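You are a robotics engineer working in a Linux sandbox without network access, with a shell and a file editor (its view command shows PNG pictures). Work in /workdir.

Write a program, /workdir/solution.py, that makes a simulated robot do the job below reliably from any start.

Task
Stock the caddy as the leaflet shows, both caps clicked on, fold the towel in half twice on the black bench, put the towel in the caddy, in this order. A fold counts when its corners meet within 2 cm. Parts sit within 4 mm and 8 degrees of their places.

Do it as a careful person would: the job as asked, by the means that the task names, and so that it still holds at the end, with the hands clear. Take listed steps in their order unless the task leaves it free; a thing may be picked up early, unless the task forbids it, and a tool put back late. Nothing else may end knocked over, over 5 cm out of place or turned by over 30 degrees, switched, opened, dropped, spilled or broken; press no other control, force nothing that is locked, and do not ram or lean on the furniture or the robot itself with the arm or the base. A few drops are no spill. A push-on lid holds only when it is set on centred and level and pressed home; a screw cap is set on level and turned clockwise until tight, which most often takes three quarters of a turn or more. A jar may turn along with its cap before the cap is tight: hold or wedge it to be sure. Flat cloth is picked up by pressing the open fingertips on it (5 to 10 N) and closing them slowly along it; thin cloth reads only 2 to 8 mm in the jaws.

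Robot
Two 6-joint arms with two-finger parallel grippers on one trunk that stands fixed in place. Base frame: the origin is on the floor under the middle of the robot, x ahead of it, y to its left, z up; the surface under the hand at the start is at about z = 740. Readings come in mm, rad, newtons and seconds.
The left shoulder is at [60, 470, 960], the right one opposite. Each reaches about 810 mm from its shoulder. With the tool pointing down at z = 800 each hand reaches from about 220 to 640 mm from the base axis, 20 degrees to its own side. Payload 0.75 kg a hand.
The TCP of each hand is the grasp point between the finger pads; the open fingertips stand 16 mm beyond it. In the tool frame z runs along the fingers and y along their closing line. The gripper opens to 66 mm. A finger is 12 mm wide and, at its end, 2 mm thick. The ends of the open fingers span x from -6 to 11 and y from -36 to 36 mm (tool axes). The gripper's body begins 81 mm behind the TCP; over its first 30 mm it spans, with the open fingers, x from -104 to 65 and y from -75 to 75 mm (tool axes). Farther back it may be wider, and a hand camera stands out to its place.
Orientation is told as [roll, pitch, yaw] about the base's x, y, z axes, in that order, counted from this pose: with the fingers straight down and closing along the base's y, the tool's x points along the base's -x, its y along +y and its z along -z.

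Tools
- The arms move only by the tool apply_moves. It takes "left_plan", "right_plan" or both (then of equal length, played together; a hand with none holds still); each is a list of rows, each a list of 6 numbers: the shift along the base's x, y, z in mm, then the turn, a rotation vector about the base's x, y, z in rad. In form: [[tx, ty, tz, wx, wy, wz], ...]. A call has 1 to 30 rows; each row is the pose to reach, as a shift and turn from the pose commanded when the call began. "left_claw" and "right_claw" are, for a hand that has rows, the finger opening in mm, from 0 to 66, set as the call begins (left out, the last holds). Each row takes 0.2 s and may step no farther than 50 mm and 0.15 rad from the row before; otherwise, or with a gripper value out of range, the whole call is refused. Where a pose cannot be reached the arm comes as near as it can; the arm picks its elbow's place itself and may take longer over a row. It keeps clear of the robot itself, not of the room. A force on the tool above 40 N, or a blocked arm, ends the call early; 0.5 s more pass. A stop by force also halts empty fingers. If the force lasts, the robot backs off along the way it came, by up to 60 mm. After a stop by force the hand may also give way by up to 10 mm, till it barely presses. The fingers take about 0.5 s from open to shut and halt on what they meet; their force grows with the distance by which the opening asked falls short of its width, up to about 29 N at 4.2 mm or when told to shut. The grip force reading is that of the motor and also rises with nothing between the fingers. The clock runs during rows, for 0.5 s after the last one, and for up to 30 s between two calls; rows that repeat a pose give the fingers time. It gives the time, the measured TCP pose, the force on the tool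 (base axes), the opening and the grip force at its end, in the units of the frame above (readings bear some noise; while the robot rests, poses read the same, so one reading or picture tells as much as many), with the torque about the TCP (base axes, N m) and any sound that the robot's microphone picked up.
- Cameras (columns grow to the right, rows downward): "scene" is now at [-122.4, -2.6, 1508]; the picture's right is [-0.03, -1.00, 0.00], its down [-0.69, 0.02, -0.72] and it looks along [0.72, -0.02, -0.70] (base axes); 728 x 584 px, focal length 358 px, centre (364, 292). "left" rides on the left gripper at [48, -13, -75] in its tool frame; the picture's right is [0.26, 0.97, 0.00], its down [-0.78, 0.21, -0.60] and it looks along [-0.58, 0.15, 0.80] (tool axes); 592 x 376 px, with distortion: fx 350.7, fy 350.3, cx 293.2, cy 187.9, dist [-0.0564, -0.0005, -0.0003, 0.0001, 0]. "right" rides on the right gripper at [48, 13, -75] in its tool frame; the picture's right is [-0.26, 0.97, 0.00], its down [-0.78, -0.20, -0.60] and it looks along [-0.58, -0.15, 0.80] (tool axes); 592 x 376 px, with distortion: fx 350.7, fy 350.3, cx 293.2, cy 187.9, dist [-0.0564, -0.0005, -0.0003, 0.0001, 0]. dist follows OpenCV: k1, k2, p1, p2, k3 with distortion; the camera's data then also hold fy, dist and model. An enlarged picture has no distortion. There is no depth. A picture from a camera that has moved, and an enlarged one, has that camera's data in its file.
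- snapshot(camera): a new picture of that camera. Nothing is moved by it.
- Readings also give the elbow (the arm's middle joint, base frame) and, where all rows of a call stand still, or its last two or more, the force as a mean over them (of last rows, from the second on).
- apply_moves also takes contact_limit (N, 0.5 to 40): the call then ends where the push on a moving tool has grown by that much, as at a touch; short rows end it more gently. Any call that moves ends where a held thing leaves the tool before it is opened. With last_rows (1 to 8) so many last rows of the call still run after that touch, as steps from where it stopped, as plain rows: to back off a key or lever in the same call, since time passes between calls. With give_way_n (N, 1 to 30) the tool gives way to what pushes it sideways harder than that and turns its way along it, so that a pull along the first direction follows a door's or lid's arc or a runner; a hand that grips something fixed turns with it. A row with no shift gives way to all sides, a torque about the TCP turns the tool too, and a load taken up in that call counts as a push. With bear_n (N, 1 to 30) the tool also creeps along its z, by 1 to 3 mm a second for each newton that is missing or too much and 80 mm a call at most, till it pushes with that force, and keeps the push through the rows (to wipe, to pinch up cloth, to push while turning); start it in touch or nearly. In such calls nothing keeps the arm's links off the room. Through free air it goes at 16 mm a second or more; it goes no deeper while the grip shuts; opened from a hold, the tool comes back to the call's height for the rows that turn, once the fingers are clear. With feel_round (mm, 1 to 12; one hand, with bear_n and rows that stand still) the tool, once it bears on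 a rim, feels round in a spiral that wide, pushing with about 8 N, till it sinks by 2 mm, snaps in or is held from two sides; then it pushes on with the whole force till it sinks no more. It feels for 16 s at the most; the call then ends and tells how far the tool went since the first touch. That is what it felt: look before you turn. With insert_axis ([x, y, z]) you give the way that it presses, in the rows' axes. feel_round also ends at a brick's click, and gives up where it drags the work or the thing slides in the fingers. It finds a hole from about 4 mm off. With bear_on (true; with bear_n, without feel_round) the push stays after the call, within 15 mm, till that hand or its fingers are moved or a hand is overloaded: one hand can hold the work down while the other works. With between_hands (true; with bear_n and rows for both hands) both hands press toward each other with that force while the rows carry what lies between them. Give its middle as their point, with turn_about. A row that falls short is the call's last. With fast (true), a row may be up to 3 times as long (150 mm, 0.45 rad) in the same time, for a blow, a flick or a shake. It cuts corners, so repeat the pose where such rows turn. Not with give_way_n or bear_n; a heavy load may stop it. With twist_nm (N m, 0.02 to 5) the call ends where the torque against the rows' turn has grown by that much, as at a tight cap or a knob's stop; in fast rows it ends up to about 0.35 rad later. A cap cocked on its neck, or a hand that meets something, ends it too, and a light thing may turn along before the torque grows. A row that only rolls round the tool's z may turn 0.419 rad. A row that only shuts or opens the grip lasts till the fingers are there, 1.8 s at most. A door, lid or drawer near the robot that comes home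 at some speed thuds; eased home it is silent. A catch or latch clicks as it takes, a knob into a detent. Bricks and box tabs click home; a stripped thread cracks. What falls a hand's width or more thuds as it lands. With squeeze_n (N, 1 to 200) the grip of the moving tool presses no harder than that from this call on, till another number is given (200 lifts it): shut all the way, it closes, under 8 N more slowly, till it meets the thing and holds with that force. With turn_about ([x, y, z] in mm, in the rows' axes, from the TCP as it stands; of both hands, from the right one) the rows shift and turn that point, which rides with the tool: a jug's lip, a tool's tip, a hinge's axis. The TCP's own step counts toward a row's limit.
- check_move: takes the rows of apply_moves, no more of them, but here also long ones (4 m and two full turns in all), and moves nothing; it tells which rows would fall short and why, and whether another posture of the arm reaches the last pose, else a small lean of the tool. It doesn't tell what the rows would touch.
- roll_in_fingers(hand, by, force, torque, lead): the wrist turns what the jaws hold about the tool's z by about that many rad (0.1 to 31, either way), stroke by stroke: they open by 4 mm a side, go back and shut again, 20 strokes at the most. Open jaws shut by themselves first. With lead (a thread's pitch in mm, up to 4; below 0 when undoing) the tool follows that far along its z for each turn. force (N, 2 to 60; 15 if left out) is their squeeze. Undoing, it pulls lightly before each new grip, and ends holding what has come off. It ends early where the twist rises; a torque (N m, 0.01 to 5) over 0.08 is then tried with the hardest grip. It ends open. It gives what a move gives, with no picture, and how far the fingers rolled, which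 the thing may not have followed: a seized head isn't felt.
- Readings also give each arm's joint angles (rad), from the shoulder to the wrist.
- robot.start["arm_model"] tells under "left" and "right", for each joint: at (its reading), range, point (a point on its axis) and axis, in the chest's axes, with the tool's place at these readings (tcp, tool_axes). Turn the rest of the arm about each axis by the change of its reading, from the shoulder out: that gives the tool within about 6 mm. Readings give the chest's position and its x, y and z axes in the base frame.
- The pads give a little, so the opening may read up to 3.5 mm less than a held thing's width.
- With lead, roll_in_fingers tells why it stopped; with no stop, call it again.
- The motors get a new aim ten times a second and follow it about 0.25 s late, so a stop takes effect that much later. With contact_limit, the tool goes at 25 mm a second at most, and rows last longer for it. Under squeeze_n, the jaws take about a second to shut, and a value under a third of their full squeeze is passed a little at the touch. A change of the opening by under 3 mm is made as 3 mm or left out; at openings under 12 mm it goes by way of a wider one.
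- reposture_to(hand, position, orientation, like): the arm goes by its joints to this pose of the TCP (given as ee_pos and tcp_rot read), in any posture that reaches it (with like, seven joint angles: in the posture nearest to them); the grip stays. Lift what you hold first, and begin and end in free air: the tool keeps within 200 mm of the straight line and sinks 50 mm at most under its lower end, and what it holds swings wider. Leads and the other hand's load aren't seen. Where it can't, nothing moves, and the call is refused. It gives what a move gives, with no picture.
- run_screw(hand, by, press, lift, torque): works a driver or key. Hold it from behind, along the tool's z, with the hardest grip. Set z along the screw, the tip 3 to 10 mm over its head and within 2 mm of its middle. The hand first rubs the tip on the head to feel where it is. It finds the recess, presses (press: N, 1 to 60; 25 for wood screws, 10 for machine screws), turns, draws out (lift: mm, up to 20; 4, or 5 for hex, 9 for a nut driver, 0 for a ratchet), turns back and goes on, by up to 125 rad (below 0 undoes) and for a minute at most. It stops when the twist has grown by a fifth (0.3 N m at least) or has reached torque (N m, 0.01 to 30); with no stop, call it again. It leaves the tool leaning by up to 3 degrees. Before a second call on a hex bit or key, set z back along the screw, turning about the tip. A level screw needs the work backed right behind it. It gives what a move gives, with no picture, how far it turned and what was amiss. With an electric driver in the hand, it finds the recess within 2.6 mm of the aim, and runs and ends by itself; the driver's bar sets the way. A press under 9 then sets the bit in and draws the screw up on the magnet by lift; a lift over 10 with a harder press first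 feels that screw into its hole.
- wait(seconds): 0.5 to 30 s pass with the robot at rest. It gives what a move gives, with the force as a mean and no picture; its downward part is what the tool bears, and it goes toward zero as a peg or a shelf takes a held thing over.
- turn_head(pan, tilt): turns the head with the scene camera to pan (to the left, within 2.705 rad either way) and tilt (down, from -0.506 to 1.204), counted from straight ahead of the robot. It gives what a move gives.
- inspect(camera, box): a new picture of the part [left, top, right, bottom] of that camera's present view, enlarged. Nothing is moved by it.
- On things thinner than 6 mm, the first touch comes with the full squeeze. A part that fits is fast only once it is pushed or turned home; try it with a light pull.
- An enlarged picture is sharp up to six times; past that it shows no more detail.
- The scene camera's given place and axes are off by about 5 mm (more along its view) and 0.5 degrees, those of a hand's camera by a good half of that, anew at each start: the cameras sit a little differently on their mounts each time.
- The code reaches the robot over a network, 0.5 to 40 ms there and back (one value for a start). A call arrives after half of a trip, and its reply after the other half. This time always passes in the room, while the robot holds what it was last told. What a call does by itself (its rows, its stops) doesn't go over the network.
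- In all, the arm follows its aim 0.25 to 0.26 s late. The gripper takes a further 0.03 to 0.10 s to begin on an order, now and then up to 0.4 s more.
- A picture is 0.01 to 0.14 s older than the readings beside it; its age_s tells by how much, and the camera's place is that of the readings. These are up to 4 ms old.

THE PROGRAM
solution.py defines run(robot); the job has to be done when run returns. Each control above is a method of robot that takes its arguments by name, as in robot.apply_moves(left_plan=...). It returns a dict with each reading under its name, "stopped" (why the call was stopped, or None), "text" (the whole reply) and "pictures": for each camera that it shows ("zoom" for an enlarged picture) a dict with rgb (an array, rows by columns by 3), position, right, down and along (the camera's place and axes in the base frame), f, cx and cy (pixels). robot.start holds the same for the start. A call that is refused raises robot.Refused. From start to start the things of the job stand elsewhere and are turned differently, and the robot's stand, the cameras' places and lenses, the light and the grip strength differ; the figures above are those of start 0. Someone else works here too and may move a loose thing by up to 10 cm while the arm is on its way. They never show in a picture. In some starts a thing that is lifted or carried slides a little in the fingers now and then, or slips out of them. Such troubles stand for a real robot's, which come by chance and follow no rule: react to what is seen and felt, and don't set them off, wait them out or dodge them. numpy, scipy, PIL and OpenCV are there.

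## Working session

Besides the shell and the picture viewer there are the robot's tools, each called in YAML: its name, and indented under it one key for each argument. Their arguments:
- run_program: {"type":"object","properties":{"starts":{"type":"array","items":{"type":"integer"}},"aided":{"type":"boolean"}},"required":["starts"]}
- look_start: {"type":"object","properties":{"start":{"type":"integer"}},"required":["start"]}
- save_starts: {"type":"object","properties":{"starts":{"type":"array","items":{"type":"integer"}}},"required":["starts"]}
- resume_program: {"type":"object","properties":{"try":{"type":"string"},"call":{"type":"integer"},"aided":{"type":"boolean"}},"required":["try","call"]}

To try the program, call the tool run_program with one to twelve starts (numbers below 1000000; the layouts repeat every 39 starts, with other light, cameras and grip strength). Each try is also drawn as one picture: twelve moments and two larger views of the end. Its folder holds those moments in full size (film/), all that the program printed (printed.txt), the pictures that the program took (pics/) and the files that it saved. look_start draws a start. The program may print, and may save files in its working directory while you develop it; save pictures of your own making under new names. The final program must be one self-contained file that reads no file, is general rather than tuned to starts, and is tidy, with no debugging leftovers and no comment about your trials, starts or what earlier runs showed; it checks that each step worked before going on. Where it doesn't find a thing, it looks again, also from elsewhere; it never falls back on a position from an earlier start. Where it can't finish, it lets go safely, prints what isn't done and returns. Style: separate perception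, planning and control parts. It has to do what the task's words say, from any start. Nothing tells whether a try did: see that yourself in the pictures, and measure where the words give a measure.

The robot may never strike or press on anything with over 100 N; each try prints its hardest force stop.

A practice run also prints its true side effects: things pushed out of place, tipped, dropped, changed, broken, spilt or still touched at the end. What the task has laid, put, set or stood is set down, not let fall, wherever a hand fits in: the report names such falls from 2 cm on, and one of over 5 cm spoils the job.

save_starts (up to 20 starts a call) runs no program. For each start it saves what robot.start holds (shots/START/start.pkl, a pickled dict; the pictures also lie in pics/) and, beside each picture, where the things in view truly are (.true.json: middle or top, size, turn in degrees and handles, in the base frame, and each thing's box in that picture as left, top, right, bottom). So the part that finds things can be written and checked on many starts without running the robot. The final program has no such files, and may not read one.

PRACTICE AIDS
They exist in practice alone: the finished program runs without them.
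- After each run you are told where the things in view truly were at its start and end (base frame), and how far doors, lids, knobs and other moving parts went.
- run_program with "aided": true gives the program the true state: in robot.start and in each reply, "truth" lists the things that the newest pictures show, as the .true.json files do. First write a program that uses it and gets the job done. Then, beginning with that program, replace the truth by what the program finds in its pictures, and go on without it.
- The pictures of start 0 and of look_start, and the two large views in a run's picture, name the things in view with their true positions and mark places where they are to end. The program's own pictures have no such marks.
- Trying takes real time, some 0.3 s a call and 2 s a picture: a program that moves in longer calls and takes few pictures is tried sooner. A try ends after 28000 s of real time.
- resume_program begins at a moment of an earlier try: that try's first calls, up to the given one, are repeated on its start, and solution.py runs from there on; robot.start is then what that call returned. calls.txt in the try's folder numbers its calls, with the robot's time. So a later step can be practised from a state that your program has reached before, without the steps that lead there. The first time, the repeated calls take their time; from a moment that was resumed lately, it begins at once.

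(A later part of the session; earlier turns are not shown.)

View /workdir/runs/096_start3018/film.png

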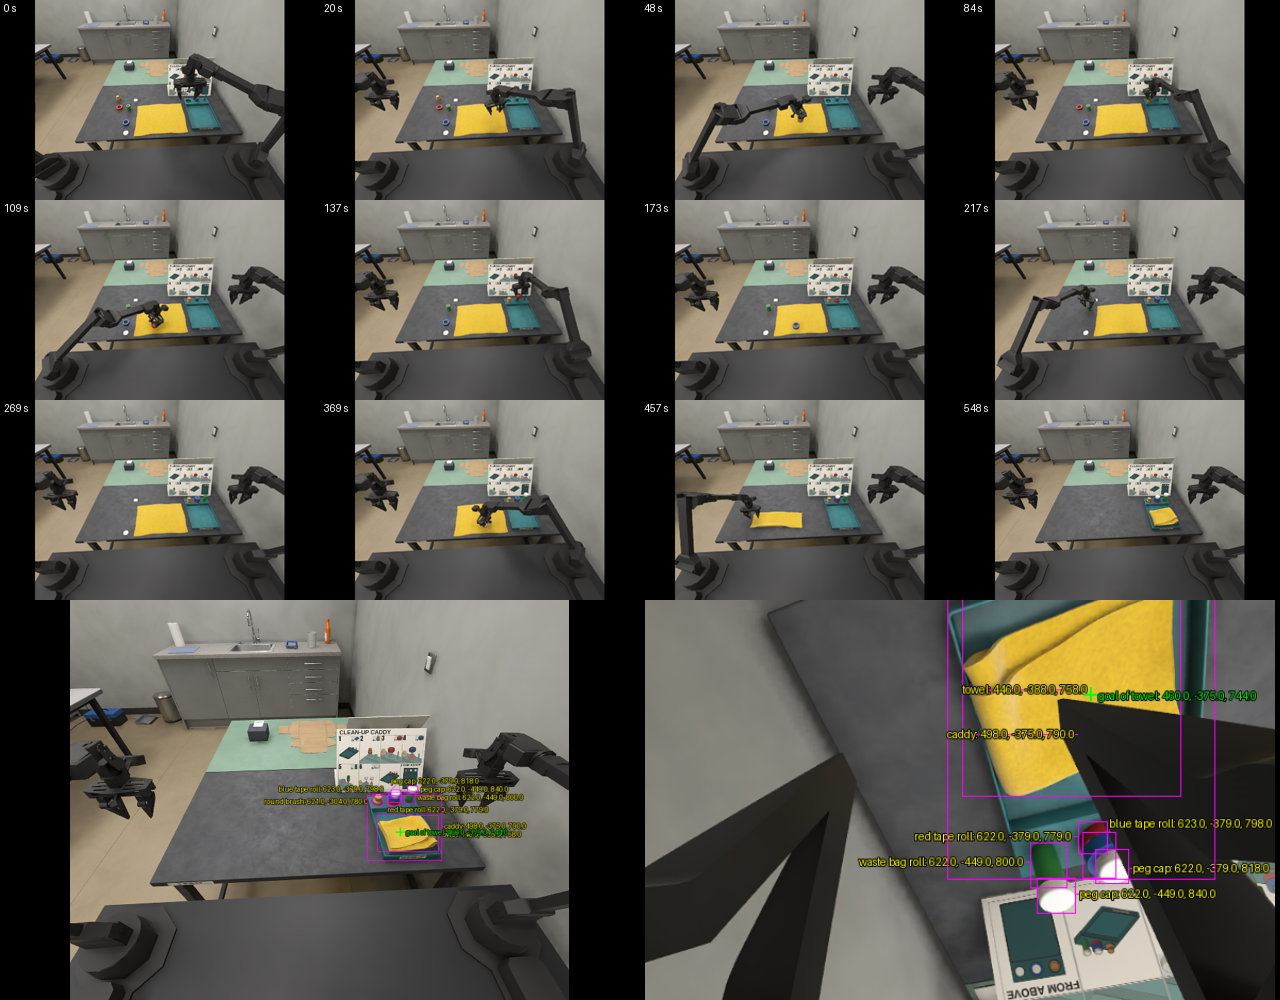

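```bash
cd /workdir; sed -n 1,700p solution.py
```

```text
"""Stocks the clean-up caddy, folds the towel twice and lays it in the caddy.

Lengths are in mm, angles in rad, places in the robot's base frame.
The file has four parts: geometry, perception, planning and control.
"""
import copy

import cv2
import numpy as np
from scipy.spatial.transform import Rotation

# ======================================================================
# Geometry
# ======================================================================

UP = np.array([0.0, 0.0, 1.0])
TOOL_DOWN = np.diag([-1.0, 1.0, -1.0])
SIDES = {"left": 1.0, "right": -1.0}


class Failure(Exception):
    """A step cannot be done."""


class NotThere(Failure):
    """The hand camera does not bear out what the scene camera saw."""


def vec(*values):
    return np.array(values, float)


def norm(v):
    return float(np.linalg.norm(v))


def unit(v):
    return np.asarray(v, float) / max(norm(v), 1e-9)


def turn(w):
    """Rotation matrix of a rotation vector."""
    return cv2.Rodrigues(np.asarray(w, float))[0]


def turn_of(matrix):
    """Rotation vector of a rotation matrix."""
    return Rotation.from_matrix(matrix).as_rotvec()


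def turn_between(a, b):
    """The smallest rotation that takes direction a to direction b."""
    axis = np.cross(unit(a), unit(b))
    return turn(unit(axis) * np.arctan2(norm(axis), unit(a) @ unit(b)))


def heading(v):
    return float(np.arctan2(v[1], v[0]))


def along(angle):
    return vec(np.cos(angle), np.sin(angle), 0.0)


def wrap(angle):
    return (angle + np.pi) % (2 * np.pi) - np.pi


def at_height(point, z):
    return vec(point[0], point[1], z)


def tool_axes(yaw, lean=0.0, roll=0.0):
    """Tool orientation: the fingers lean toward the heading yaw and close across it."""
    return turn([0, 0, yaw]) @ turn([0, -lean, 0]) @ turn([roll, 0, 0]) @ TOOL_DOWN


# ======================================================================
# Perception
# ======================================================================

class View:
    """A picture together with its camera."""

    def __init__(self, picture, balance=(1.0, 1.0, 1.0)):
        self.eye = np.array(picture["position"], float)
        self.axes = turn(turn_of(np.array([picture["right"], picture["down"], picture["along"]], float).T))
        self.focal = vec(picture["f"], picture.get("fy", picture["f"]))
        self.centre = vec(picture["cx"], picture["cy"])
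        self.bend = np.array(picture.get("dist", [0.0, 0.0]), float)[:2]
        self.size = np.array(picture["rgb"].shape[1::-1])
        evened = np.minimum(picture["rgb"] * np.float32(balance), np.float32(255 * min(balance)))
        self.rgb = cv2.GaussianBlur(evened, (0, 0), 0.8)
        self.tones = np.sqrt(self.rgb + 4)
        self.hue, self.saturation, self.value = cv2.split(cv2.cvtColor(self.rgb, cv2.COLOR_RGB2HSV))
        self.hidden = np.zeros(self.hue.shape, np.float32)

    def swell(self, flat):
        square = np.minimum((flat ** 2).sum(-1, keepdims=True), 2.5)
        return 1 + self.bend[0] * square + self.bend[1] * square ** 2

    def project(self, points):
        local = (np.asarray(points, float) - self.eye) @ self.axes
        flat = local[..., :2] / np.maximum(local[..., 2:], 1.0)
        return flat * self.swell(flat) * self.focal + self.centre

    def rays(self, pixels):
        flat = bent = (np.asarray(pixels, float) - self.centre) / self.focal
        for _ in range(4):
            flat = bent / self.swell(flat)
        return np.concatenate([flat, np.ones_like(flat[..., :1])], -1) @ self.axes.T

    def at_level(self, pixels, z):
        """Where the rays through these pixels meet a level plane."""
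        rays = self.rays(pixels)
        return self.eye + rays * (z - self.eye[2]) / np.minimum(rays[..., 2:], -1e-3)

    def scale(self, point):
        """Pixels to a mm at this point."""
        return self.focal[0] / max((point - self.eye) @ self.axes[:, 2], 20.0)

    def shows(self, pixels, margin=3):
        return ((pixels > margin) & (pixels < self.size - margin)).all(-1)

    @staticmethod
    def sample(image, pixels):
        grid = (pixels - 0.5).astype(np.float32).reshape(len(pixels), -1, 2)
        values = cv2.remap(image, grid, None, cv2.INTER_LINEAR, borderMode=cv2.BORDER_REPLICATE)
        return values.reshape(pixels.shape[:-1] + image.shape[2:])

    def tint(self, low, high, least_saturation, least_value=22.0):
        """From 0 to 1, how well each pixel's hue lies between low and high degrees."""
        away = np.abs((self.hue - (low + high) / 2 + 180) % 360 - 180) - (high - low) / 2
        return (np.clip(0.5 - away / 4, 0, 1) * np.clip(0.5 + (self.saturation - least_saturation) / 0.1, 0, 1)
                * np.clip(0.5 + (self.value - least_value) / 10, 0, 1))


class Pose:
    """Where a thing's own frame lies."""

    def __init__(self, origin, axes=None):
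        self.origin = np.array(origin, float)
        self.axes = np.eye(3) if axes is None else axes

    def __call__(self, points):
        return np.asarray(points, float) @ self.axes.T + self.origin

    def __matmul__(self, other):
        return Pose(self(other.origin), self.axes @ other.axes)

    def inverse(self):
        return Pose(-self.axes.T @ self.origin, self.axes.T)

    def shifted(self, shift):
        return Pose(self.origin + shift, self.axes)

    def turned(self, rotation, pivot):
        return Pose(rotation @ (self.origin - pivot) + pivot, rotation @ self.axes)

    @property
    def tilt(self):
        return float(np.arccos(np.clip(self.axes[2, 2], -1, 1)))


def edge_line(a, b, spacing=5.0):
    """Points along a straight edge, each with its direction."""
    a, b = np.array(a, float), np.array(b, float)
    count = max(2, int(norm(b - a) / spacing))
    shares = (np.arange(count)[:, None] + 0.5) / count
    return np.hstack([a + (b - a) * shares, np.tile(unit(b - a), (count, 1))])


def edge_ring(centre, radius, count, first=0.0, last=2 * np.pi):
    """Points along a level arc, each with its direction."""
    angles = first + (last - first) * (np.arange(count) + 0.5) / count
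    outward = np.stack([np.cos(angles), np.sin(angles), 0 * angles], 1)
    return np.hstack([centre + radius * outward, np.sign(last - first) * np.cross(UP, outward)])


def edge_pixels(view, edges, pose):
    """Where edge points fall in the picture, and the unit normals to their right."""
    pixels = view.project(pose(edges[:, :3]))
    ahead = view.project(pose(edges[:, :3] + 0.05 * edges[:, 3:])) - pixels
    ahead /= np.linalg.norm(ahead, axis=1, keepdims=True) + 1e-12
    return pixels, np.stack([-ahead[:, 1], ahead[:, 0]], 1)


def in_plain_sight(view, pixels):
    return view.shows(pixels) & (view.sample(view.hidden, pixels[:, None])[:, 0] < 0.01)


def find_edges(view, pixels, normals, width, likeness=None):
    """The best edge within so many pixels along each normal, and whether there is one.

    With a likeness map, edges count more where it falls off along the normal.
    """
    steps = np.arange(-width - 1, width + 1.01, 0.5)
    line = pixels[:, None] + steps[:, None] * normals[:, None]
    aside = np.arange(-2, 3)[:, None] * (normals[:, ::-1] * [1, -1])[:, None, None]
    tones = view.sample(view.tones, line[:, :, None] + aside).mean(2)
    slope = np.linalg.norm(tones[:, 2:] - tones[:, :-2], axis=2)
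    steps, line = steps[2:-2], line[:, 2:-2]
    before, here, after = slope[:, :-2], slope[:, 1:-1], slope[:, 2:]
    merit = (here >= before) & (here > after) & (here > 0.08)
    merit = merit * np.minimum(here, 0.6) * np.exp(-(steps / width) ** 2)
    if likeness is not None:
        step = 3 * normals[:, None]
        merit *= 0.25 + np.clip(view.sample(likeness, line - step) - view.sample(likeness, line + step), -0.2, 1)
    best = (np.arange(len(pixels)), merit.argmax(1))
    bend = np.minimum(before[best] - 2 * here[best] + after[best], -1e-9)
    found = line[best] + np.clip(0.25 * (before[best] - after[best]) / bend, -0.5, 0.5)[:, None] * normals
    return found, (merit[best] > 0) & in_plain_sight(view, found)


def fit_pose(view, model, guess, pivot, widths, slack, likeness=None):
    """Lay a model's edges on the picture's; gives the pose and how many edge points agree.

    model(eye) gives the edges as seen from there. slack is how far the guess may be off:
    three turns about the pivot, then three shifts.
    """
    pose, change = guess, np.zeros(6)
    centre = guess(pivot)

    def changed(by):
        return guess.turned(turn(by[:3]), centre).shifted(by[3:])

    agreeing = seen = 0
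    for width in widths:
        edges = model(pose.inverse()(view.eye))
        pixels, normals = edge_pixels(view, edges, pose)
        sighted = in_plain_sight(view, pixels)
        seen = int(sighted.sum())
        if seen < 8:
            return guess, 0, seen
        found, good = find_edges(view, pixels[sighted], normals[sighted], width, likeness)
        points, found, normals = edges[sighted, :3][good], found[good], normals[sighted][good]

        def misses(by):
            return ((view.project(changed(by)(points)) - found) * normals).sum(1)

        for _ in range(3):
            miss = misses(change)
            slopes = np.stack([(misses(change + 1e-4 * row) - miss) / 1e-4 for row in np.eye(6)], 1)
            weights = 1 / ((0.3 * width) ** 2 + miss ** 2) / 4
            prior = 1 / np.square(slack)
            change = change - np.linalg.solve(slopes.T @ (slopes * weights[:, None]) + np.diag(prior),
                                              slopes.T @ (weights * miss) + prior * change)
        pose = changed(change)
        agreeing = int((np.abs(misses(change)) < 1.2).sum())
    return pose, agreeing, seen


def grid(*spans, step):
    """All shifts within these half spans along x, y and z."""
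    ticks = [step * np.arange(-int(span / step), int(span / step) + 1) for span in spans]
    return np.stack(np.meshgrid(*ticks), -1).reshape(-1, 3)


def contrasts(view, edges, pose, shifts, likeness, depth):
    """For each shift of the pose, how much the likeness falls off across the edges, 1 at best."""
    normals = edge_pixels(view, edges, pose)[1] * max(2.0, depth * view.scale(pose(edges[:, :3].mean(0))))
    pixels = view.project(pose(edges[:, :3]) + shifts[:, None])
    sighted = view.shows(pixels) & (view.sample(view.hidden, pixels) < 0.01)
    fall = view.sample(likeness, pixels - normals) - view.sample(likeness, pixels + normals)
    if fall.ndim == 3:
        fall = np.linalg.norm(fall, axis=2)
    return (np.clip(fall, -1, 1) * sighted).sum(1) / np.maximum(sighted.sum(1), 0.5 * len(edges))


def search_pose(view, edges, guess, spans, step, likeness):
    """The shift of a guess at which the edges enclose the likeness best, and that contrast."""
    shifts = grid(*spans, step=step)
    scores = contrasts(view, edges, guess, shifts, likeness, 0.8 * step)
    return guess.shifted(shifts[scores.argmax()]), float(scores.max())


class Solid:
    """A round thing, as convex pieces that each have a profile of (radius, height)."""

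    def __init__(self, pieces, core=0.0):
        self.core = core
        self.radius = max(radius for piece in pieces for radius, _ in piece)
        self.height = max(height for piece in pieces for _, height in piece)
        self.middle = vec(0, 0, self.height / 2)
        self.clouds = [np.vstack([edge_ring(vec(0, 0, height), radius, 60)[:, :3] for radius, height in piece])
                       for piece in pieces]

    def flatten(self, points, eye):
        """Points as seen from the eye, on a plane through the middle."""
        sight = unit(self.middle - eye)
        right = unit(np.cross(sight, vec(0.013, 0.007, 1)))
        local = (points - eye) @ np.array([right, np.cross(sight, right), sight]).T
        return np.float32(local[:, :2] / np.maximum(local[:, 2:], 1) * norm(self.middle - eye))

    def hulls(self, eye):
        """Each piece's outline as a closed run of points."""
        return [cloud[cv2.convexHull(self.flatten(cloud, eye), returnPoints=False, clockwise=True)[:, 0]]
                for cloud in self.clouds]

    def covers(self, points, eye, hulls):
        """Which points lie within the given outlines, as seen from the eye."""
        flat, within = self.flatten(points, eye), np.zeros(len(points), bool)
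        for hull in hulls:
            corners = self.flatten(hull, eye)
            sides, offsets = np.roll(corners, -1, 0) - corners, flat[:, None] - corners
            within |= (sides[:, 0] * offsets[..., 1] - sides[:, 1] * offsets[..., 0] < 0).all(1)
        return within

    def edges(self, eye):
        """The outline and the rim of the core, running so that the body lies to the left."""
        hulls, runs = self.hulls(eye), []
        for i, hull in enumerate(hulls):
            hull = np.vstack([hull, hull[:1]])
            marks = np.r_[0, np.cumsum(np.linalg.norm(np.diff(self.flatten(hull, eye), axis=0), axis=1))]
            stations = np.linspace(0, marks[-1], 64, endpoint=False)
            behind, here, ahead = (np.stack([np.interp((stations + step) % marks[-1], marks, column)
                                             for column in hull.T], 1) for step in (-1, 0, 1))
            runs.append(np.hstack([here, (ahead - behind) / 2])[~self.covers(here, eye, hulls[:i] + hulls[i + 1:])])
        if self.core and not 0 < eye[2] < self.height:
            above = eye[2] > 0
            runs.append(edge_ring(vec(0, 0, self.height * above), self.core, 32, 0, 2 * np.pi * (-1 if above else 1)))
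        return np.vstack(runs)


def rounded(radius, low, high, below, above):
    """Profile of a cylinder whose lower and upper edges are rounded by these radii."""
    angles = np.linspace(0, np.pi / 2, 5)
    return ([(radius - below * (1 - np.sin(a)), low + below * (1 - np.cos(a))) for a in angles[:5 if below else 1]]
            + [(radius - above * (1 - np.cos(a)), high - above * (1 - np.sin(a))) for a in angles[:5 if above else 1]])


def finger_corners(opening, side):
    """A finger's outline in the tool frame, as the hand camera sees it: outer edge, tip, inner edge."""
    corners = np.array([[15.4, 17.8, -20.0], [8.5, 0.5, 16.3], [-1.5, 0.15, 15.3], [-20.8, 5.7, -35.0]])
    return (corners + [0, opening / 2, 0]) * [1, side, 1]


def finger_edges(opening):
    runs = []
    for side in (-1, 1):
        corners = finger_corners(opening, side)[::side]
        runs += [edge_line(a, b, min(2.6, norm(b - a) / 7))[1:-1] for a, b in zip(corners, corners[1:])]
    return np.vstack(runs)


def find_mount(view, tool, opening):
    """Where the fingers appear in the tool frame: the error of the hand camera's given place."""
    edges, darkness = finger_edges(opening), -2 * np.log(view.value + 10)
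    rough, contrast = search_pose(view, edges, tool, (8, 8, 10), 1.3, darkness)
    pose, agreeing, seen = fit_pose(view, lambda eye: edges, rough, vec(48, 0, -75), (5, 4, 3, 3),
                                    [0.005] * 3 + [3.0] * 3, darkness)
< truncated lines 353-413 >
...ef __init__(self, kind, pose, contrast, agreeing, seen):
        self.kind, self.pose, self.contrast, self.seen = kind, pose, contrast, seen
        self.by_scene = True
        self.share = agreeing / max(seen, 1)
        self.quality = self.share * min(contrast, 1.0)
        self.sure = seen > 20 and (self.share > 0.6 and contrast > 0.45 or self.share > 0.72 and contrast > 0.15)

    @property
    def foot(self):
        return self.pose.origin

    @property
    def middle(self):
        return self.pose(self.kind.solid.middle)

    @property
    def fallen(self):
        return self.pose.tilt > 0.3

    @property
    def rest(self):
        """The axes with which the part rests."""
        return self.pose.axes if self.fallen else np.eye(3)

    def aligned(self, axis, pivot):
        """The foot that the part would have if it were turned about a pivot to point along an axis."""
        return self.pose.turned(turn_between(self.pose.axes[:, 2], axis), pivot).origin

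    def reversed(self):
        """The same sighting, the part's top taken for its foot."""
        other = copy.copy(self)
        other.pose = self.pose @ Pose(self.kind.solid.height * UP, turn([np.pi, 0, 0]))
        return other

    @property
    def on_bench(self):
        return self.foot[2] < BENCH + 3


def fit_part(view, kind, guess, spans, slack):
    """Look for a part around a guess; slack is for its tilt, its place and its height."""
    solid, likeness, (tilt, aside, height) = kind.solid, kind.likeness(view), slack

    def searched(pose, within):
        return search_pose(view, solid.edges(pose.inverse()(view.eye)), pose, within, 2.0, likeness)[0]

    def fitted(rough):
        widths = np.geomspace(max(5.0, 3.2 * view.scale(rough(solid.middle))), 3, 5).tolist() + [3]
        pose, agreeing, seen = fit_pose(view, solid.edges, rough, solid.middle, widths,
                                        [tilt] * 3 + [aside, aside, height], likeness)
        contrast = contrasts(view, solid.edges(pose.inverse()(view.eye)), pose, np.zeros((1, 3)), likeness, 1.5)[0]
        return Sighting(kind, pose, float(contrast), agreeing, seen)

    def merit(sighting):
        return sighting.sure, sighting.share + 0.15 * sighting.contrast

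    best = max(fitted(guess), fitted(searched(guess, spans)), key=merit)
    if best.share < 0.85 and tilt > 0.03:
        middle = best.pose(solid.middle)
        tilted = [Pose(middle - axes @ solid.middle, axes)
                  for axes in (turn(0.1 * along(angle)) @ guess.axes for angle in np.arange(6) * np.pi / 3)]
        others = [fitted(searched(pose, (8, 8, 6))) for pose in tilted]
        best = max([best] + [other for other in others if other.share > best.share + 0.08], key=merit)
    return best


def fit_fallen(view, kind, middle, rests):
    """Look for a part that has fallen over near a point; each rest is a tilt and its middle's height then."""
    solid, likeness, tried = kind.solid, kind.likeness(view), []
    for tilt, height in rests:
        centre = view.at_level(view.project(middle), height)
        for angle in np.radians(np.arange(0, 360, 8)):
            axes = turn(tilt * np.cross(UP, along(angle)))
            guess = Pose(centre - axes @ solid.middle, axes)
            tried.append(search_pose(view, solid.edges(guess.inverse()(view.eye)), guess, (20, 20, 0), 2.0, likeness))
    tried.sort(key=lambda found: -found[1])
    return max((fit_part(view, kind, pose, (2, 2, 0), (0.03, 6, 0.5)) for pose, _ in tried[:8]),
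               key=lambda sighting: sighting.quality)


def hide_part(view, kind, pose):
    for hull in kind.solid.hulls(pose.inverse()(view.eye)):
        pixels = np.int32(view.project(pose(hull)))
        cv2.fillPoly(view.hidden, [pixels], 1.0)
        cv2.polylines(view.hidden, [pixels], True, 1.0, 11)


def hide_stand(view):
    """Blank the robot's stand, which hides the near strip of the bench from the scene camera."""
    corners = [(x, y, STAND_TOP) for x, y in ((60, -700), (STAND_FRONT - 7, -700), (STAND_FRONT - 7, 700), (60, 700))]
    cv2.fillPoly(view.hidden, [np.int32(view.project(corners))], 1.0)


def patches(view, kind):
    """Middles of the patches that have about this kind's colour and size."""
    size = 2 * kind.solid.radius * max(kind.solid.height, kind.solid.radius)
    mask = cv2.morphologyEx(np.uint8(kind.mask(view) & (view.hidden == 0)), cv2.MORPH_OPEN, np.ones((3, 3), np.uint8))
    _, _, stats, centres = cv2.connectedComponentsWithStats(mask)
    middles = view.at_level(centres[1:] + 0.5, BENCH + 0.6 * kind.solid.height)
    return [middle for middle, area in zip(middles, stats[1:, cv2.CC_STAT_AREA])
            if 0.12 * size < area / view.scale(middle) ** 2 < 4 * size]


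def find_parts(view, kind, ground):
    """Standing parts of one kind, the best seen first; ground(point) is the height there, or None."""
    solid, found = kind.solid, []
    for middle in patches(view, kind):
        level = ground(middle)
        if level is not None:
            guess = Pose(at_height(view.at_level(view.project(middle), level + 0.6 * solid.height), level))
            sighting = fit_part(view, kind, guess, (26, 26, 0), (0.01, 8, 0.3))
            if sighting.share > 0.4 and sighting.contrast > 0.25:
                found.append(sighting)
    found.sort(key=lambda sighting: -sighting.quality)
    return [a for i, a in enumerate(found) if all(norm(a.foot - b.foot) > 2 * solid.radius - 8 for b in found[:i])]


def largest_outline(mask):
    """The pixels round a mask's largest patch, or None."""
    mask = cv2.morphologyEx(np.uint8(mask), cv2.MORPH_OPEN, np.ones((3, 3), np.uint8))
    contours = cv2.findContours(mask, cv2.RETR_EXTERNAL, cv2.CHAIN_APPROX_NONE)[0]
    best = max(contours, key=cv2.contourArea, default=None)
    return None if best is None or cv2.contourArea(best) < 400 else best[:, 0] + 0.5


def enclosing_box(points):
    """Middle, lengthwise direction, length and width of the smallest level box round these points."""
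    a, b, c, _ = np.c_[cv2.boxPoints(cv2.minAreaRect(np.float32(points[:, :2]))), np.zeros(4)]
    short, long = sorted([b - a, c - b], key=norm)
    return at_height((a + c) / 2, BENCH), unit(long), norm(long), norm(short)


# The caddy's frame has its origin on the bench under the middle of the tray, and x toward the pegs.
RIM, TRAY_FLOOR = 30.0, 4.0
TRAY_HALF = vec(117, 100)
WELL, THICK_PEG, THIN_PEG = vec(162.4, 72, RIM), vec(162.4, -4, RIM), vec(162.4, -74.6, RIM)
STUD = Solid([[(3.6, 0), (3.6, 7), (2.6, 8)]])
PEGS = [(Solid([[(15, 0), (15, 38.5), (13.5, 40)]]), THICK_PEG), (STUD, at_height(THICK_PEG, 70)),
        (Solid([[(5.7, 0), (5.7, 60.5), (4.7, 61.5)]]), THIN_PEG), (STUD, at_height(THIN_PEG, 91.5))]
RIM_LINES = [((-125, -105.9), (116, -105.9)), ((125, -108), (200.5, -108)), ((200.5, -108), (200.5, 108)),
             ((200.5, 108), (125, 108)), ((116, 105.9), (-125, 105.9)), ((-125, 105.9), (-125, -105.9)),
             ((122.1, -100), (122.1, 100))]
RIM_EDGES = np.vstack([edge_line((*a, RIM), (*b, RIM), 3.5)[1:-1] for a, b in RIM_LINES] + [edge_ring(WELL, 23.5, 40)])


class Seat:
    """A part's place in the caddy; top is the height of the rim or stud that it goes over."""

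    def __init__(self, name, kind, place, height, top, short=0.0):
        self.name, self.kind, self.foot = name, kind, at_height(place, height)
        self.top, self.short = top, short

    def aim(self, rotation):
        """Where a hand with these axes aims: short of the place, since its camera underrates the way ahead."""
        return self.foot - [self.short + 6 * max(0.0, rotation[0, 2] - 0.1), 0, 0]


LEAFLET = [Seat("the brush in the well", BRUSH, WELL, 12, RIM),
           Seat("the red tape on the thick peg", RED_TAPE, THICK_PEG, 30, 78),
           Seat("the blue tape on the thick peg", BLUE_TAPE, THICK_PEG, 49, 78),
           Seat("the bag roll on the thin peg", BAG_ROLL, THIN_PEG, 30, 99.5, 1.5),
           Seat("a cap on the thin peg", CAP, THIN_PEG, 91.5, 99.5, 2.3),
           Seat("a cap on the thick peg", CAP, THICK_PEG, 70, 78, 1.0)]


def caddy_edges(eye, filled):
    """The edges of the caddy and of the parts on its filled seats, as far as they are seen from the eye."""
    solids = PEGS + [(seat.kind.solid, seat.foot) for seat in filled]
    runs = [RIM_EDGES] + [solid.edges(eye - foot)[::3 if solid is STUD else 1] + np.r_[foot, 0, 0, 0]
                          for solid, foot in solids]
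    owners = np.repeat(np.arange(-1, len(solids)), [len(run) for run in runs])
    edges = np.vstack(runs)
    hidden = np.zeros(len(edges), bool)
    for i, (solid, foot) in enumerate(solids):
        under = (edges[:, 2] < foot[2] + solid.height - 0.5) & (owners != i)
        hidden[under] |= solid.covers(edges[under, :3] - foot, eye - foot, solid.hulls(eye - foot))
    return edges[~hidden]


def fit_caddy(view, filled, guess, pivot, span, slack):
    """Look for the caddy within span of a guess; slack is for its tilt, its turn, its place and its height."""
    edges = caddy_edges(guess.inverse()(view.eye), filled)
    edges = edges[view.shows(view.project(guess(edges[:, :3])), -60)]
    if len(edges) < 20:
        return Sighting(None, guess, 0.0, 0, 0)
    rough, contrast = search_pose(view, edges[::2], guess, (span, span, 0), 2.0, view.tones / 0.7)
    width = max(6.0, 4 * view.scale(guess(pivot)))
    tilt, yaw, aside, height = slack
    likeness = np.max([caddy_tint(view)] + [np.float32(2) * seat.kind.mask(view) for seat in filled], axis=0)
    pose, agreeing, seen = fit_pose(view, lambda eye: caddy_edges(eye, filled), rough, pivot,
                                    np.geomspace(width, 3, 6).tolist() + [2.5],
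                                    [tilt, tilt, yaw, aside, aside, height], likeness)
    return Sighting(None, pose, contrast, agreeing, seen)


def refit_caddy(view, filled, guess):
    """Find the caddy in a view whose camera may be turned by some degrees."""
    slack = (0.06, 0.06, 12, 8)
    poses = [fit_caddy(view, filled, guess.turned(turn(yaw * UP), view.eye), THICK_PEG, 36, slack).pose
             for yaw in np.linspace(-0.12, 0.12, 9)]
    return max((fit_caddy(view, filled, pose, THICK_PEG, 4, slack) for pose in poses), key=lambda found: found.share)


def caddy_tint(view):
    return view.tint(165, 203, 0.25)


def guess_caddy(view):
    """The caddy's rough pose, both ways round: where a box of its size covers most of its colour."""
    cells = np.stack(np.meshgrid(np.arange(100, 950, 6.0), np.arange(-700, 700, 6.0), BENCH + 0.7 * RIM), -1)[:, :, 0]
    pixels = view.project(cells)
    plan = view.sample(caddy_tint(view), pixels) * view.shows(pixels).astype(np.float32)
    x, y = np.meshgrid(*[np.arange(-216, 217, 6.0)] * 2)
    found = []
    for yaw in np.radians(np.arange(-90, 90, 3)):
        outside = np.maximum(np.abs(x * np.cos(yaw) + y * np.sin(yaw)) - 165, np.abs(y * np.cos(yaw) - x * np.sin(yaw)) - 110)
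        box = np.float32((outside < 0) - 1.0 * ((outside > 6) & (outside < 24)))
        scores = cv2.filter2D(plan, -1, box / (outside < 0).sum(), borderType=cv2.BORDER_CONSTANT)
        found.append((scores.max(), yaw, scores.argmax()))
    score, yaw, cell = max(found)
    middle = at_height(cells.reshape(-1, 3)[cell], BENCH)
    return [Pose(middle - 38 * along(way), turn(way * UP)) for way in (yaw, yaw + np.pi) if score > 0.2]


def towel_tint(view):
    return np.maximum(view.tint(39, 60, 0.45), view.tint(44, 66, 0.28, 190))


def hide_towel(view):
    view.hidden[cv2.dilate(np.uint8(towel_tint(view) > 0.5), np.ones((9, 9), np.uint8)) > 0] = 1.0


class Towel:
    """The outline of the towel, lying so many layers thick."""

    def __init__(self, view, layers=1, base=BENCH):
        pixels = largest_outline(towel_tint(view) > 0.5)
        if pixels is None:
            raise Failure("the towel is not to be seen")
        self.top = base + layers * TOWEL_THICKNESS
        outline = view.at_level(pixels, self.top)
        outward = np.cross(np.roll(outline, -6, 0) - np.roll(outline, 6, 0), UP)
        outward *= np.sign(((outline - outline.mean(0)) * outward).sum())
        facing = ((view.eye - outline) * outward).sum(1) > 0
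        outline[facing] = view.at_level(pixels[facing], base + 1.5)
        self.outline = outline * [1, 1, 0] + self.top * UP
        self.sighted = in_plain_sight(view, pixels)
        self.polygon = np.float32(self.outline[:, :2])
        self.area = cv2.contourArea(self.polygon)
        middle, lengthwise, self.length, self.width = enclosing_box(self.outline)
        self.middle = at_height(middle, self.top)
        self.left = max([lengthwise, -lengthwise, np.cross(UP, lengthwise), np.cross(lengthwise, UP)], key=lambda v: v[1])
        self.ahead = np.cross(self.left, UP)

    def corner(self, ahead, left):
        """The corner that lies farthest that way; each sign is 1 or -1."""
        return self.outline[np.argmax(self.outline @ (ahead * self.ahead + left * self.left))]

    def shortfall(self):
        """How much shorter than they should be the open towel's long and short edges lie, at the worst."""
        length = min(norm(self.corner(end, 1) - self.corner(end, -1)) for end in (1, -1))
        width = min(norm(self.corner(1, side) - self.corner(-1, side)) for side in (1, -1))
        return TOWEL_LENGTH - length, TOWEL_WIDTH - width

    def midway(self, a, b):
        """The point halfway along a short edge, from its near corner to its far one, and its direction there.

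        Where the robot's stand hides the near corner, the way is measured from the far one.
        """
        first, last = (int(np.linalg.norm(self.outline - corner, axis=1).argmin()) for corner in (a, b))
        ring, count = np.roll(self.outline, -first, 0), (last - first) % len(self.outline)
        run = ring[:count + 1] if count < len(ring) / 2 else np.roll(ring, -1, 0)[count - 1:][::-1]
        run = run[np.linspace(0, len(run) - 1, 9).astype(int)]
        marks = np.r_[0, np.cumsum(np.linalg.norm(np.diff(run, axis=0), axis=1))]
        whole = TOWEL_WIDTH if a[0] < STAND_SHADOW else marks[-1]
        before, middle, after = (vec(*(np.interp(share * whole, marks + whole - marks[-1], column) for column in run.T))
                                 for share in (0.25, 0.5, 0.75))
        return middle, unit(after - before)

    def depth(self, point, bridged=False):
        """How far inside the outline a point lies, below 0 outside; bridged leaves out the notches that parts make."""
        polygon = cv2.convexHull(self.polygon) if bridged else self.polygon
        return cv2.pointPolygonTest(polygon, (float(point[0]), float(point[1])), True)

    def edge(self, point, way, half_width=10.0, span=40.0):
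        """Where the line that runs this way through a point near the edge crosses it."""
        offsets = self.outline - point
        near = self.sighted & (np.abs(offsets @ np.cross(UP, way)) < half_width) & (np.abs(offsets @ way) < span)
        if near.sum() < 4:
```

```bash
cd /workdir && sed -n 352,414p solution.py; echo ......; sed -n 700,1090p solution.py
```

```text
    return tool.inverse() @ pose if contrast > 0.6 and agreeing > 0.6 * seen else None


def hide_fingers(view, tool, opening):
    for side in (-1, 1):
        outer, near, far, inner = finger_corners(opening, side)
        wedge = [outer, near, far, inner, inner + [0, 0, -12], inner + [5, 60 * side, -12], outer + [6, 45 * side, 0]]
        pixels = np.int32(view.project(tool(wedge)))
        cv2.fillPoly(view.hidden, [pixels], 1.0)
        cv2.polylines(view.hidden, [pixels], True, 1.0, 9)


def grey_balance(colours):
    """Gains that take a camera's colour cast out of these colours, most of which are greys."""
    gains = np.median((colours.mean(1, keepdims=True) + 1) / (colours + 1), 0)
    for _ in range(3):
        evened = colours * gains
        greys = colours[(evened.min(1) > 0.8 * evened.max(1)) & (evened.min(1) > 30) & (evened.max(1) < 190)]
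        if len(greys) > 20:
            grey = np.median(greys, 0)
            gains = grey.mean() / grey
    return gains


BENCH = 740.0
TOWEL_LENGTH, TOWEL_WIDTH, TOWEL_THICKNESS = 402.0, 297.0, 6.0
STAND_FRONT, STAND_TOP, STAND_SHADOW = 190.0, 835.0, 232.0


class Kind:
    """A kind of part: its shape and colour, its width in the jaws, the fingertips' height on it,
    and the gap to leave under it when it is let go; slide is how far it can slide in the jaws."""

    def __init__(self, name, solid, tint, width, tips, gap):
        self.name, self.solid, self.tint = name, solid, tint
        self.width, self.tips, self.gap = width, tips, gap
        self.slide, self.tall = solid.height - tips, solid.height > 2 * solid.radius

    def likeness(self, view):
        if self.tint:
            return view.tint(*self.tint)
        return 2.2 * np.log(view.rgb.min(2) + 5)

    def mask(self, view):
        if self.tint:
            return view.tint(*self.tint) > 0.5
        return (view.saturation < 0.2) & (view.value > max(110.0, 1.5 * np.percentile(view.value, 30)))


TAPE = Solid([rounded(26.5, 0, 19, 0, 0)], core=17.8)
BRUSH = Kind("brush", Solid([rounded(15.9, 38.2, 56, 5, 5), rounded(22, 16.4, 30.4, 0.3, 4.8)]), (20, 40, 0.28), 31, 36, 4)
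RED_TAPE = Kind("red tape", TAPE, (-20, 22, 0.3), 53, 6, 6)
BLUE_TAPE = Kind("blue tape", TAPE, (205, 250, 0.3), 53, 6, 6)
BAG_ROLL = Kind("bag roll", Solid([rounded(15.7, 0, 60, 0, 0)], core=7.9), (64, 152, 0.22), 31, 32, 4)
CAP = Kind("cap", Solid([rounded(19, 0, 16.2, 0, 3.6)]), None, 37, 5.5, 8)


class Sighting:
    """A fitted pose, with how well the picture bears it out."""

    def __init__(self, kind, pose, contrast, agreeing, seen):
        self.kind, self.pose, self.contrast, self.seen = kind, pose, contrast, seen
        self.by_scene = True
......
        if near.sum() < 4:
            raise Failure("the towel's edge is not where it should be")
        return at_height(point + np.median(offsets[near] @ way) * way, self.top)


class Eyes:
    """The three cameras, with their colour casts and the hand cameras' mounting errors taken out."""

    def __init__(self, rig):
        self.rig = rig
        self.whole = View(self.picture("scene"))
        self.balance = {side: np.ones(3) for side in SIDES}
        self.balance["scene"] = grey_balance(self.whole.rgb[::3, ::3].reshape(-1, 3))
        self.mounts = {}

    def calibrate(self, arm, bare):
        """Learn a hand camera's colour cast from bare spots of the bench."""
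        view = self.hand(arm)
        pixels = view.project(bare)
        pixels = pixels[view.shows(pixels) & (view.sample(view.hidden, pixels[:, None])[:, 0] == 0)]
        if len(pixels) > 20:
            self.balance[arm.side] = self.balance[arm.side] * grey_balance(view.sample(view.rgb, pixels[:, None])[:, 0])

    def picture(self, camera):
        return self.rig.call("snapshot", camera=camera)["pictures"][camera]

    def scene(self, low, high):
        """The scene camera's view of the box between two corners, enlarged."""
        corners = [(x, y, z) for x in (low[0], high[0]) for y in (low[1], high[1]) for z in (low[2], high[2])]
        pixels = self.whole.project(corners)
        first = np.clip(pixels.min(0), 0, self.whole.size - 40)
        last = np.clip(pixels.max(0), first + 40, self.whole.size)
        picture = self.rig.call("inspect", camera="scene", box=[int(v) for v in (*first, *last)])["pictures"]["zoom"]
        view = View(picture, self.balance["scene"])
        hide_stand(view)
        return view

    def around(self, point, half, height=60.0):
        return self.scene(point - [half, half, 0], point + [half, half, height])

    def hand(self, arm, skew=np.eye(3)):
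        """A hand camera's view, the fingers blanked; skew is how the hand is turned from its reading."""
        view = View(self.picture(arm.side), self.balance[arm.side])
        position, rotation = arm.pose()
        read, view.tool = Pose(position, rotation), Pose(position, skew @ rotation)
        if self.mounts.get(arm) is None:
            self.mounts[arm] = find_mount(view, read, arm.opening)
        fix = view.tool @ (self.mounts[arm] or Pose(np.zeros(3))).inverse() @ read.inverse()
        view.eye, view.axes = fix(view.eye), fix.axes @ view.axes
        hide_fingers(view, view.tool, arm.opening)
        return view


class Offset:
    """How far an arm's readings lie from the scene camera's, learned where both have seen a part."""

    def __init__(self):
        self.places, self.shifts = [], []

    def learn(self, seen, read):
        if norm(read - seen) < 45:
            self.places.append(seen)
            self.shifts.append(read - seen)

    def __call__(self, point):
        """A point of the scene camera's, as the arm reads it."""
        if not self.places:
            return point
        shifts = np.array(self.shifts)
        usual = np.linalg.norm(shifts - np.median(shifts, 0), axis=1) < 16
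        if not usual.any():
            return point
        places = np.vstack([np.array(self.places)[usual], point])
        kinship = 100 + 64 * np.exp(-np.square(places[:, None] - places).sum(2) / (2 * 350.0 ** 2))
        return point + kinship[-1, :-1] @ np.linalg.solve(kinship[:-1, :-1] + 2 * np.eye(usual.sum()), shifts[usual])


# ======================================================================
# Planning
# ======================================================================

class Chain:
    """Kinematics of one arm, and how its soft joints trail their aim."""

    MOVING = [0, 1, 3, 4, 5, 6]

    def __init__(self, start, side):
        model = start["arm_model"][side]
        origin, axes = np.array(start["chest position"]), np.array(start["chest axes"])
        self.home = np.array(model["at"])[self.MOVING]
        self.limits = np.array(model["range"])[self.MOVING]
        self.points = np.array(model["point"])[self.MOVING] @ axes + origin
        self.axes = [unit(a) for a in np.array(model["axis"])[self.MOVING] @ axes]
        self.tcp = np.array(model["tcp"]) @ axes + origin
        self.tool = turn(turn_of((np.array(model["tool_axes"]) @ axes).T))
        self.shoulder = self.points[1]
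        self.hand_length = norm(self.tcp - self.points[4])
        self.upper_arm, self.forearm = norm(self.points[2] - self.shoulder), norm(self.points[4] - self.points[2])
        self.length = self.upper_arm + self.forearm

    def stretch(self, position, rotation):
        """How far the wrist is from the shoulder at this pose, as a share of the arm's length."""
        return norm(position - self.hand_length * rotation[:, 2] - self.shoulder) / self.length

    def wrist_bend(self, position, rotation):
        """How far the tool points down from the forearm's line. A straight wrist may flip over."""
        way = position - self.hand_length * rotation[:, 2] - self.shoulder
        cosine = (way @ way + self.forearm ** 2 - self.upper_arm ** 2) / (2 * norm(way) * self.forearm)
        forearm_pitch = np.arctan2(-way[2], norm(way[:2])) + np.arccos(min(cosine, 1.0))
        return np.arctan2(-rotation[2, 2], rotation[:, 2] @ along(heading(way))) - forearm_pitch

    def least_lean(self, point):
        """How far the tool has to lean away from the shoulder to reach a point with ease."""
        leans, offset = np.arange(-0.3, 1.2, 0.02), point - self.shoulder
        wrist = np.hypot(norm(offset[:2]) - self.hand_length * np.sin(leans), offset[2] + self.hand_length * np.cos(leans))
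        return min(leans[wrist < 0.95 * self.length], default=np.inf)

    def leaning(self, tips, yaw, tilt=np.eye(3), toward=None):
        """Tool axes at this yaw and tilt that lean no more than it takes to get the fingertips to a point.

        They lean toward the given heading, or else toward the yaw, which keeps both fingertips level.
        """
        hinge = np.cross(along(yaw if toward is None else toward), UP)
        choices = [tilt @ turn(lean * hinge) @ tool_axes(yaw) for lean in np.arange(0, 1.0, 0.02)]
        return min(choices, key=lambda axes: max(0.955, self.stretch(tips - fingertip(axes), axes)))

    def reaching(self, tips, yaw):
        """Like leaning, but straight away from the shoulder, where the arm's readings err alike."""
        return self.leaning(tips, yaw, toward=self.outward(tips))

    def outward(self, point):
        return heading(point - self.shoulder)

    def forward(self, joints):
        """TCP, tool axes and Jacobian at these joint angles."""
        rot, shift, points, axes = np.eye(3), np.zeros(3), [], []
        for point, axis, angle in zip(self.points, self.axes, joints - self.home):
            points.append(rot @ point + shift)
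            axes.append(rot @ axis)
            step = turn(axis * angle)
            shift = shift + rot @ (point - step @ point)
            rot = rot @ step
        tcp, axes = rot @ self.tcp + shift, np.array(axes)
        return tcp, rot @ self.tool, np.vstack([np.cross(axes, tcp - np.array(points)).T, axes.T])

    def inverse(self, position, rotation, joints):
        """Joint angles for a pose, found from a nearby posture."""
        joints = np.array(joints, float)
        outward = position - self.hand_length * rotation[:, 2] - self.shoulder
        position = position - outward * max(0.0, 1 - 0.992 * self.length / norm(outward))
        for _ in range(25):
            tcp, axes, jacobian = self.forward(joints)
            error = np.r_[position - tcp, 200 * turn_of(rotation @ axes.T)]
            if np.abs(error).max() < 0.03:
                break
            jacobian[3:] *= 200
            step = np.linalg.solve(jacobian.T @ jacobian + 25 * np.eye(6), jacobian.T @ error)
            joints = np.clip(joints + step * min(1.0, 0.4 / np.abs(step).max()), *self.limits.T)
        return joints

    def trailing(self, position):
        """Per joint: its sag under gravity, and half the width of its friction band."""
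        radius = norm((position - self.shoulder)[:2])
        sag = vec(0, 1.5 + 0.036 * radius, 9.5, 0, 1.5, 0)
        band = vec(4.5, 0.5 + 0.024 * radius, 8.5, 2.5, 2.0, 4.0)
        return sag / 1000, band / 1000


FULL_STRETCH = 0.968


def fingertip(rotation):
    """From the TCP to the lowest point between the fingertips."""
    return rotation @ vec(2.5 + 5.5 * np.clip(-6 * rotation[2, 0], -1, 1), 0, 16)


def hand_points(opening):
    """Points on the fingers, the gripper's body and the cameras, in the tool frame."""
    points = []
    for z in (16, 11, 5, -3, -13, -25, -40, -55, -70):
        back, front = np.interp(z, [-70, -55, 16], [-20, -30, -3]), np.interp(z, [-70, -55, -20, 16], [20, 27, 16, 8])
        for y in (opening / 2, opening / 2 + np.interp(z, [-42, 16], [25, 2])):
            points += [(x, side * y, z) for x in (back, (back + front) / 2, front) for side in (-1, 1)]
    points += [(x, y, -81) for x in (-40, -5, 30) for y in range(-75, 76, 25)]
    points += [(x, y, z) for x, z in ((52, -72), (62, -76), (66, -86), (52, -100), (38, -86)) for y in (-25, 0, 25)]
    points += [(x, y, -88) for x in (-104, -75) for y in (-21, 21)]
    return np.array(points, float)


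def part_points(kind, foot):
    return foot + edge_ring(np.zeros(3), kind.solid.radius, 12)[:, :3]


class Obstacles:
    """What stands on the bench, as upright posts."""

    def __init__(self):
        self.posts = np.zeros((0, 4))

    def add(self, tops, radius):
        tops = np.reshape(tops, (-1, 3))
        self.posts = np.vstack([self.posts, np.c_[tops, np.full(len(tops), radius)]])

    def add_part(self, kind, foot):
        for cloud in kind.solid.clouds:
            self.add(foot + cloud[:, 2].max() * UP, np.linalg.norm(cloud[:, :2], axis=1).max())

    def add_caddy(self, pose):
        self.add(pose(RIM_EDGES[::4, :3]), 6.0)
        self.add(pose([WELL, THICK_PEG, THIN_PEG]), 38.0)
        self.add(pose([at_height(THICK_PEG, 88), at_height(THIN_PEG, 110)]), 20.0)

    def add_towel(self, towel, near):
        spots = at_height(near, towel.top) + grid(64, 64, 0, step=4.0)
        self.add([spot for spot in spots if 2 < towel.depth(spot) < 36], 3.0)

    def shift(self, by):
        self.posts[:, :3] += by
        return self

    def clearance(self, points):
        """The least distance of these points from the posts and the robot's stand."""
        middle = points.mean(0)[:2]
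        span = np.linalg.norm(points[:, :2] - middle, axis=1).max()
        posts = self.posts[np.linalg.norm(self.posts[:, :2] - middle, axis=1) < span + 70]
        points = points[points[:, 2] < STAND_TOP + 40]
        aside = np.linalg.norm(points[:, None, :2] - posts[:, :2], axis=2) - posts[:, 3]
        gaps = np.r_[np.c_[aside.ravel(), (points[:, None, 2] - posts[:, 2]).ravel()],
                     points[:, ::2] - [STAND_FRONT, STAND_TOP]]
        return float(np.min(np.linalg.norm(np.maximum(gaps, 0), axis=1) + np.minimum(gaps.max(1), 0), initial=30.0))


class Grasp:
    """How the hand stands to a part that rests with the given axes. Yaw and lean are counted as if
    the part stood upright; shift moves the grip off its middle."""

    def __init__(self, kind, yaw, lean, shift=0.0, rest=np.eye(3)):
        self.kind, self.yaw, self.lean, self.shift, self.cost = kind, yaw, lean, shift, 0.0
        upright = tool_axes(yaw, lean)
        pad = upright @ vec(2, 0, 4 if kind.tall else 9)
        self.rotation = rest @ upright
        self.offset = rest @ at_height(shift * along(yaw) - pad, kind.tips - fingertip(upright)[2])
        self.opening = min(66.0, kind.width + (22 if kind.tall else 16))
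        self.floor = min(0.0, *((cloud @ rest[2]).min() for cloud in kind.solid.clouds))
        self.near = 44.0 if rest[2, 2] < 0.9 else max(20.0, kind.solid.height + 8 - kind.tips)
        self.hover = max(self.near + 15, 76 - kind.tips)

    def tcp(self, foot, rise=0.0):
        """The TCP at a part with this foot, drawn back along the fingers till it is higher by rise."""
        return foot + self.offset + rise * self.rotation[:, 2] / self.rotation[2, 2]

    def clearance(self, foot, obstacles):
        points = hand_points(self.opening)
        hand = points @ self.rotation.T
        heights = hand[:, 2] + self.offset[2] - self.floor
        if heights.min() < 3:
            return 0.0
        swept = np.vstack([hand + self.tcp(foot, rise) for rise in (0, 15, 30, 50)])
        return min(heights[points[:, 2] < -60].min() - 6, obstacles.clearance(swept))

    def stretch(self, chain, foot):
        return max(chain.stretch(self.tcp(foot, rise), self.rotation) for rise in (0, self.hover))


def rank_grasps(chain, kind, pose, obstacles, options):
    """Of options, each a cost, a yaw, a lean and a shift: the grasps that are in reach and clear, the best first."""
    grasps, best = [], np.inf
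    for cost, *shape in sorted(options):
        if cost >= best + 0.4 or cost == np.inf:
            break
        grasp = Grasp(kind, *shape, pose.axes)
        stretch = grasp.stretch(chain, pose.origin)
        clearance = grasp.clearance(pose.origin, obstacles) if stretch < FULL_STRETCH else 0.0
        if clearance > 2:
            bend = chain.wrist_bend(grasp.tcp(pose.origin), grasp.rotation)
            grasp.cost = (cost + 0.006 * max(0.0, 14 - clearance) ** 2 + 8 * max(0.0, stretch - 0.95)
                          + 4 * np.clip(0.3 - bend, 0, 0.3))
            grasps.append(grasp)
            best = min(best, grasp.cost)
    return sorted(grasps, key=lambda grasp: grasp.cost)


def plan_grasps(chain, kind, foot, obstacles, onward, shifts=(0.0,)):
    """Grasps of a standing part; onward(lean) is a lean's cost for what follows."""
    options = [(abs(lean) + onward(lean) + 0.2 * abs(swing) + 0.03 * abs(shift), chain.outward(foot) + swing, lean, shift)
               for lean in np.arange(-10, 28) * 0.04 for swing in np.radians(np.arange(-105, 106, 7.5)) for shift in shifts]
    return rank_grasps(chain, kind, Pose(foot), obstacles, options)


def plan_side_grasps(chain, kind, pose, obstacles, leans):
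    """Grasps of a fallen part, with one of these leans for when it stands again."""
    options = []
    for lean in leans:
        for yaw in np.radians(np.arange(0, 360, 6)):
            _, closing, fingers = (pose.axes @ tool_axes(yaw, lean)).T
            tilt, swing = np.arccos(-fingers[2]), wrap(heading(closing) - np.pi / 2 - chain.outward(pose.origin))
            if tilt < 1.1 and abs(swing) < 2.2:
                cost = tilt ** 2 + lean ** 2 + 1.5 * abs(closing[2]) + 0.2 * abs(swing)
                options += [(cost + 0.02 * shift, yaw, lean, -np.sign(lean) * shift) for shift in (0, 4, 8)]
    return rank_grasps(chain, kind, pose, obstacles, options)


def plan_standing(arm, kind, spots, obstacles):
    """For each lean at which the arm can stand a part on one of these spots: that spot, and the tool's axes."""
    places = {}
    for lean in np.arange(-16, 19) * 0.06:
        for spot in spots:
            options = [(abs(swing), arm.chain.outward(spot) + swing, lean, 0.0) for swing in np.arange(-4, 5) * 0.45]
            grasps = [grasp for grasp in rank_grasps(arm.chain, kind, Pose(spot), obstacles, options) if grasp.cost < 2]
            if grasps:
                places[lean] = spot, grasps[0].rotation
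                break
    return places


class Relay:
    """The spots on the towel where one hand can leave a part for the other."""

    def __init__(self, giver, taker, towel, obstacles):
        spots = [spot for spot in towel.middle + grid(200, 200, 0, step=12.0) if towel.depth(spot) > 50]
        self.spots = [spot for spot in spots if spot[0] > STAND_FRONT + 90
                      and obstacles.clearance(spot + edge_ring(20 * UP, 45, 10)[:, :3]) > 18]
        if not self.spots:
            raise Failure("there is no room on the towel to pass a part on")
        self.leans = np.array([[arm.chain.least_lean(arm.offset(spot) + 10 * UP) for spot in self.spots]
                               for arm in (giver, taker)]).clip(-1, 2)

    def costs(self, lean):
        giving, taking = self.leans
        return 10 * np.maximum(giving - lean, 0) + 1.3 * np.maximum(taking, 0) + 0.05 * np.maximum(giving - lean, taking)

    def cost(self, lean):
        return float(self.costs(lean).min())

    def spot(self, lean):
        return self.spots[int(np.argmin(self.costs(lean)))]

    def handy(self):
        """A few spots, ever nearer to the giver."""
        return [self.spot(lean) for lean in (1.0, 0.2, 0.0, -0.3)]


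def plan_carry(kind, start, goal, obstacles):
    """The lowest level at which a part's foot gets from one place to another, even if it slides in the jaws.

    start and goal each give the part's foot and the tool's Pose.
    """
    (foot, tool), (end, end_tool) = start, goal
    hand = tool(hand_points(kind.width)) - foot
    swing = turn_of(end_tool.axes @ tool.axes.T)
    part = part_points(kind, (6 - kind.slide) * UP)
    for level in np.arange(max(foot[2], end[2]) + 18, BENCH + 140, 6.0):
        shares = np.linspace(0, 1, 2 + int(norm(end - foot) / 15))
        feet = [at_height(foot + share * (end - foot), level) for share in shares]
        if all(obstacles.clearance(np.vstack([part, hand @ turn(share * swing).T]) + at) > 10
               for at, share in zip(feet, shares)):
            return level
    return BENCH + 140


# ======================================================================
# Control
# ======================================================================

class Arm:
    """One arm's state: what it reads and what it was told."""

    def __init__(self, rig, side):
        self.rig, self.side = rig, side
        self.chain = Chain(rig.readings, side)
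        self.aim = None
        self.aim_known = False
        self.offset = Offset()
        self.held = None
        self.sinking = []

    def read(self, name):
        return self.rig.readings[f"{self.side}_{name}"]

    @property
    def opening(self):
        return self.read("opening")

    def pose(self):
        rotation = Rotation.from_euler("xyz", self.read("tcp_rot")).as_matrix() @ TOOL_DOWN
        return np.array(self.read("ee_pos"), float), rotation

    def joints(self):
        return self.chain.inverse(*self.pose(), np.array(self.read("joint angles"))[Chain.MOVING])

    def guess_aim(self, pushing=0.0):
```

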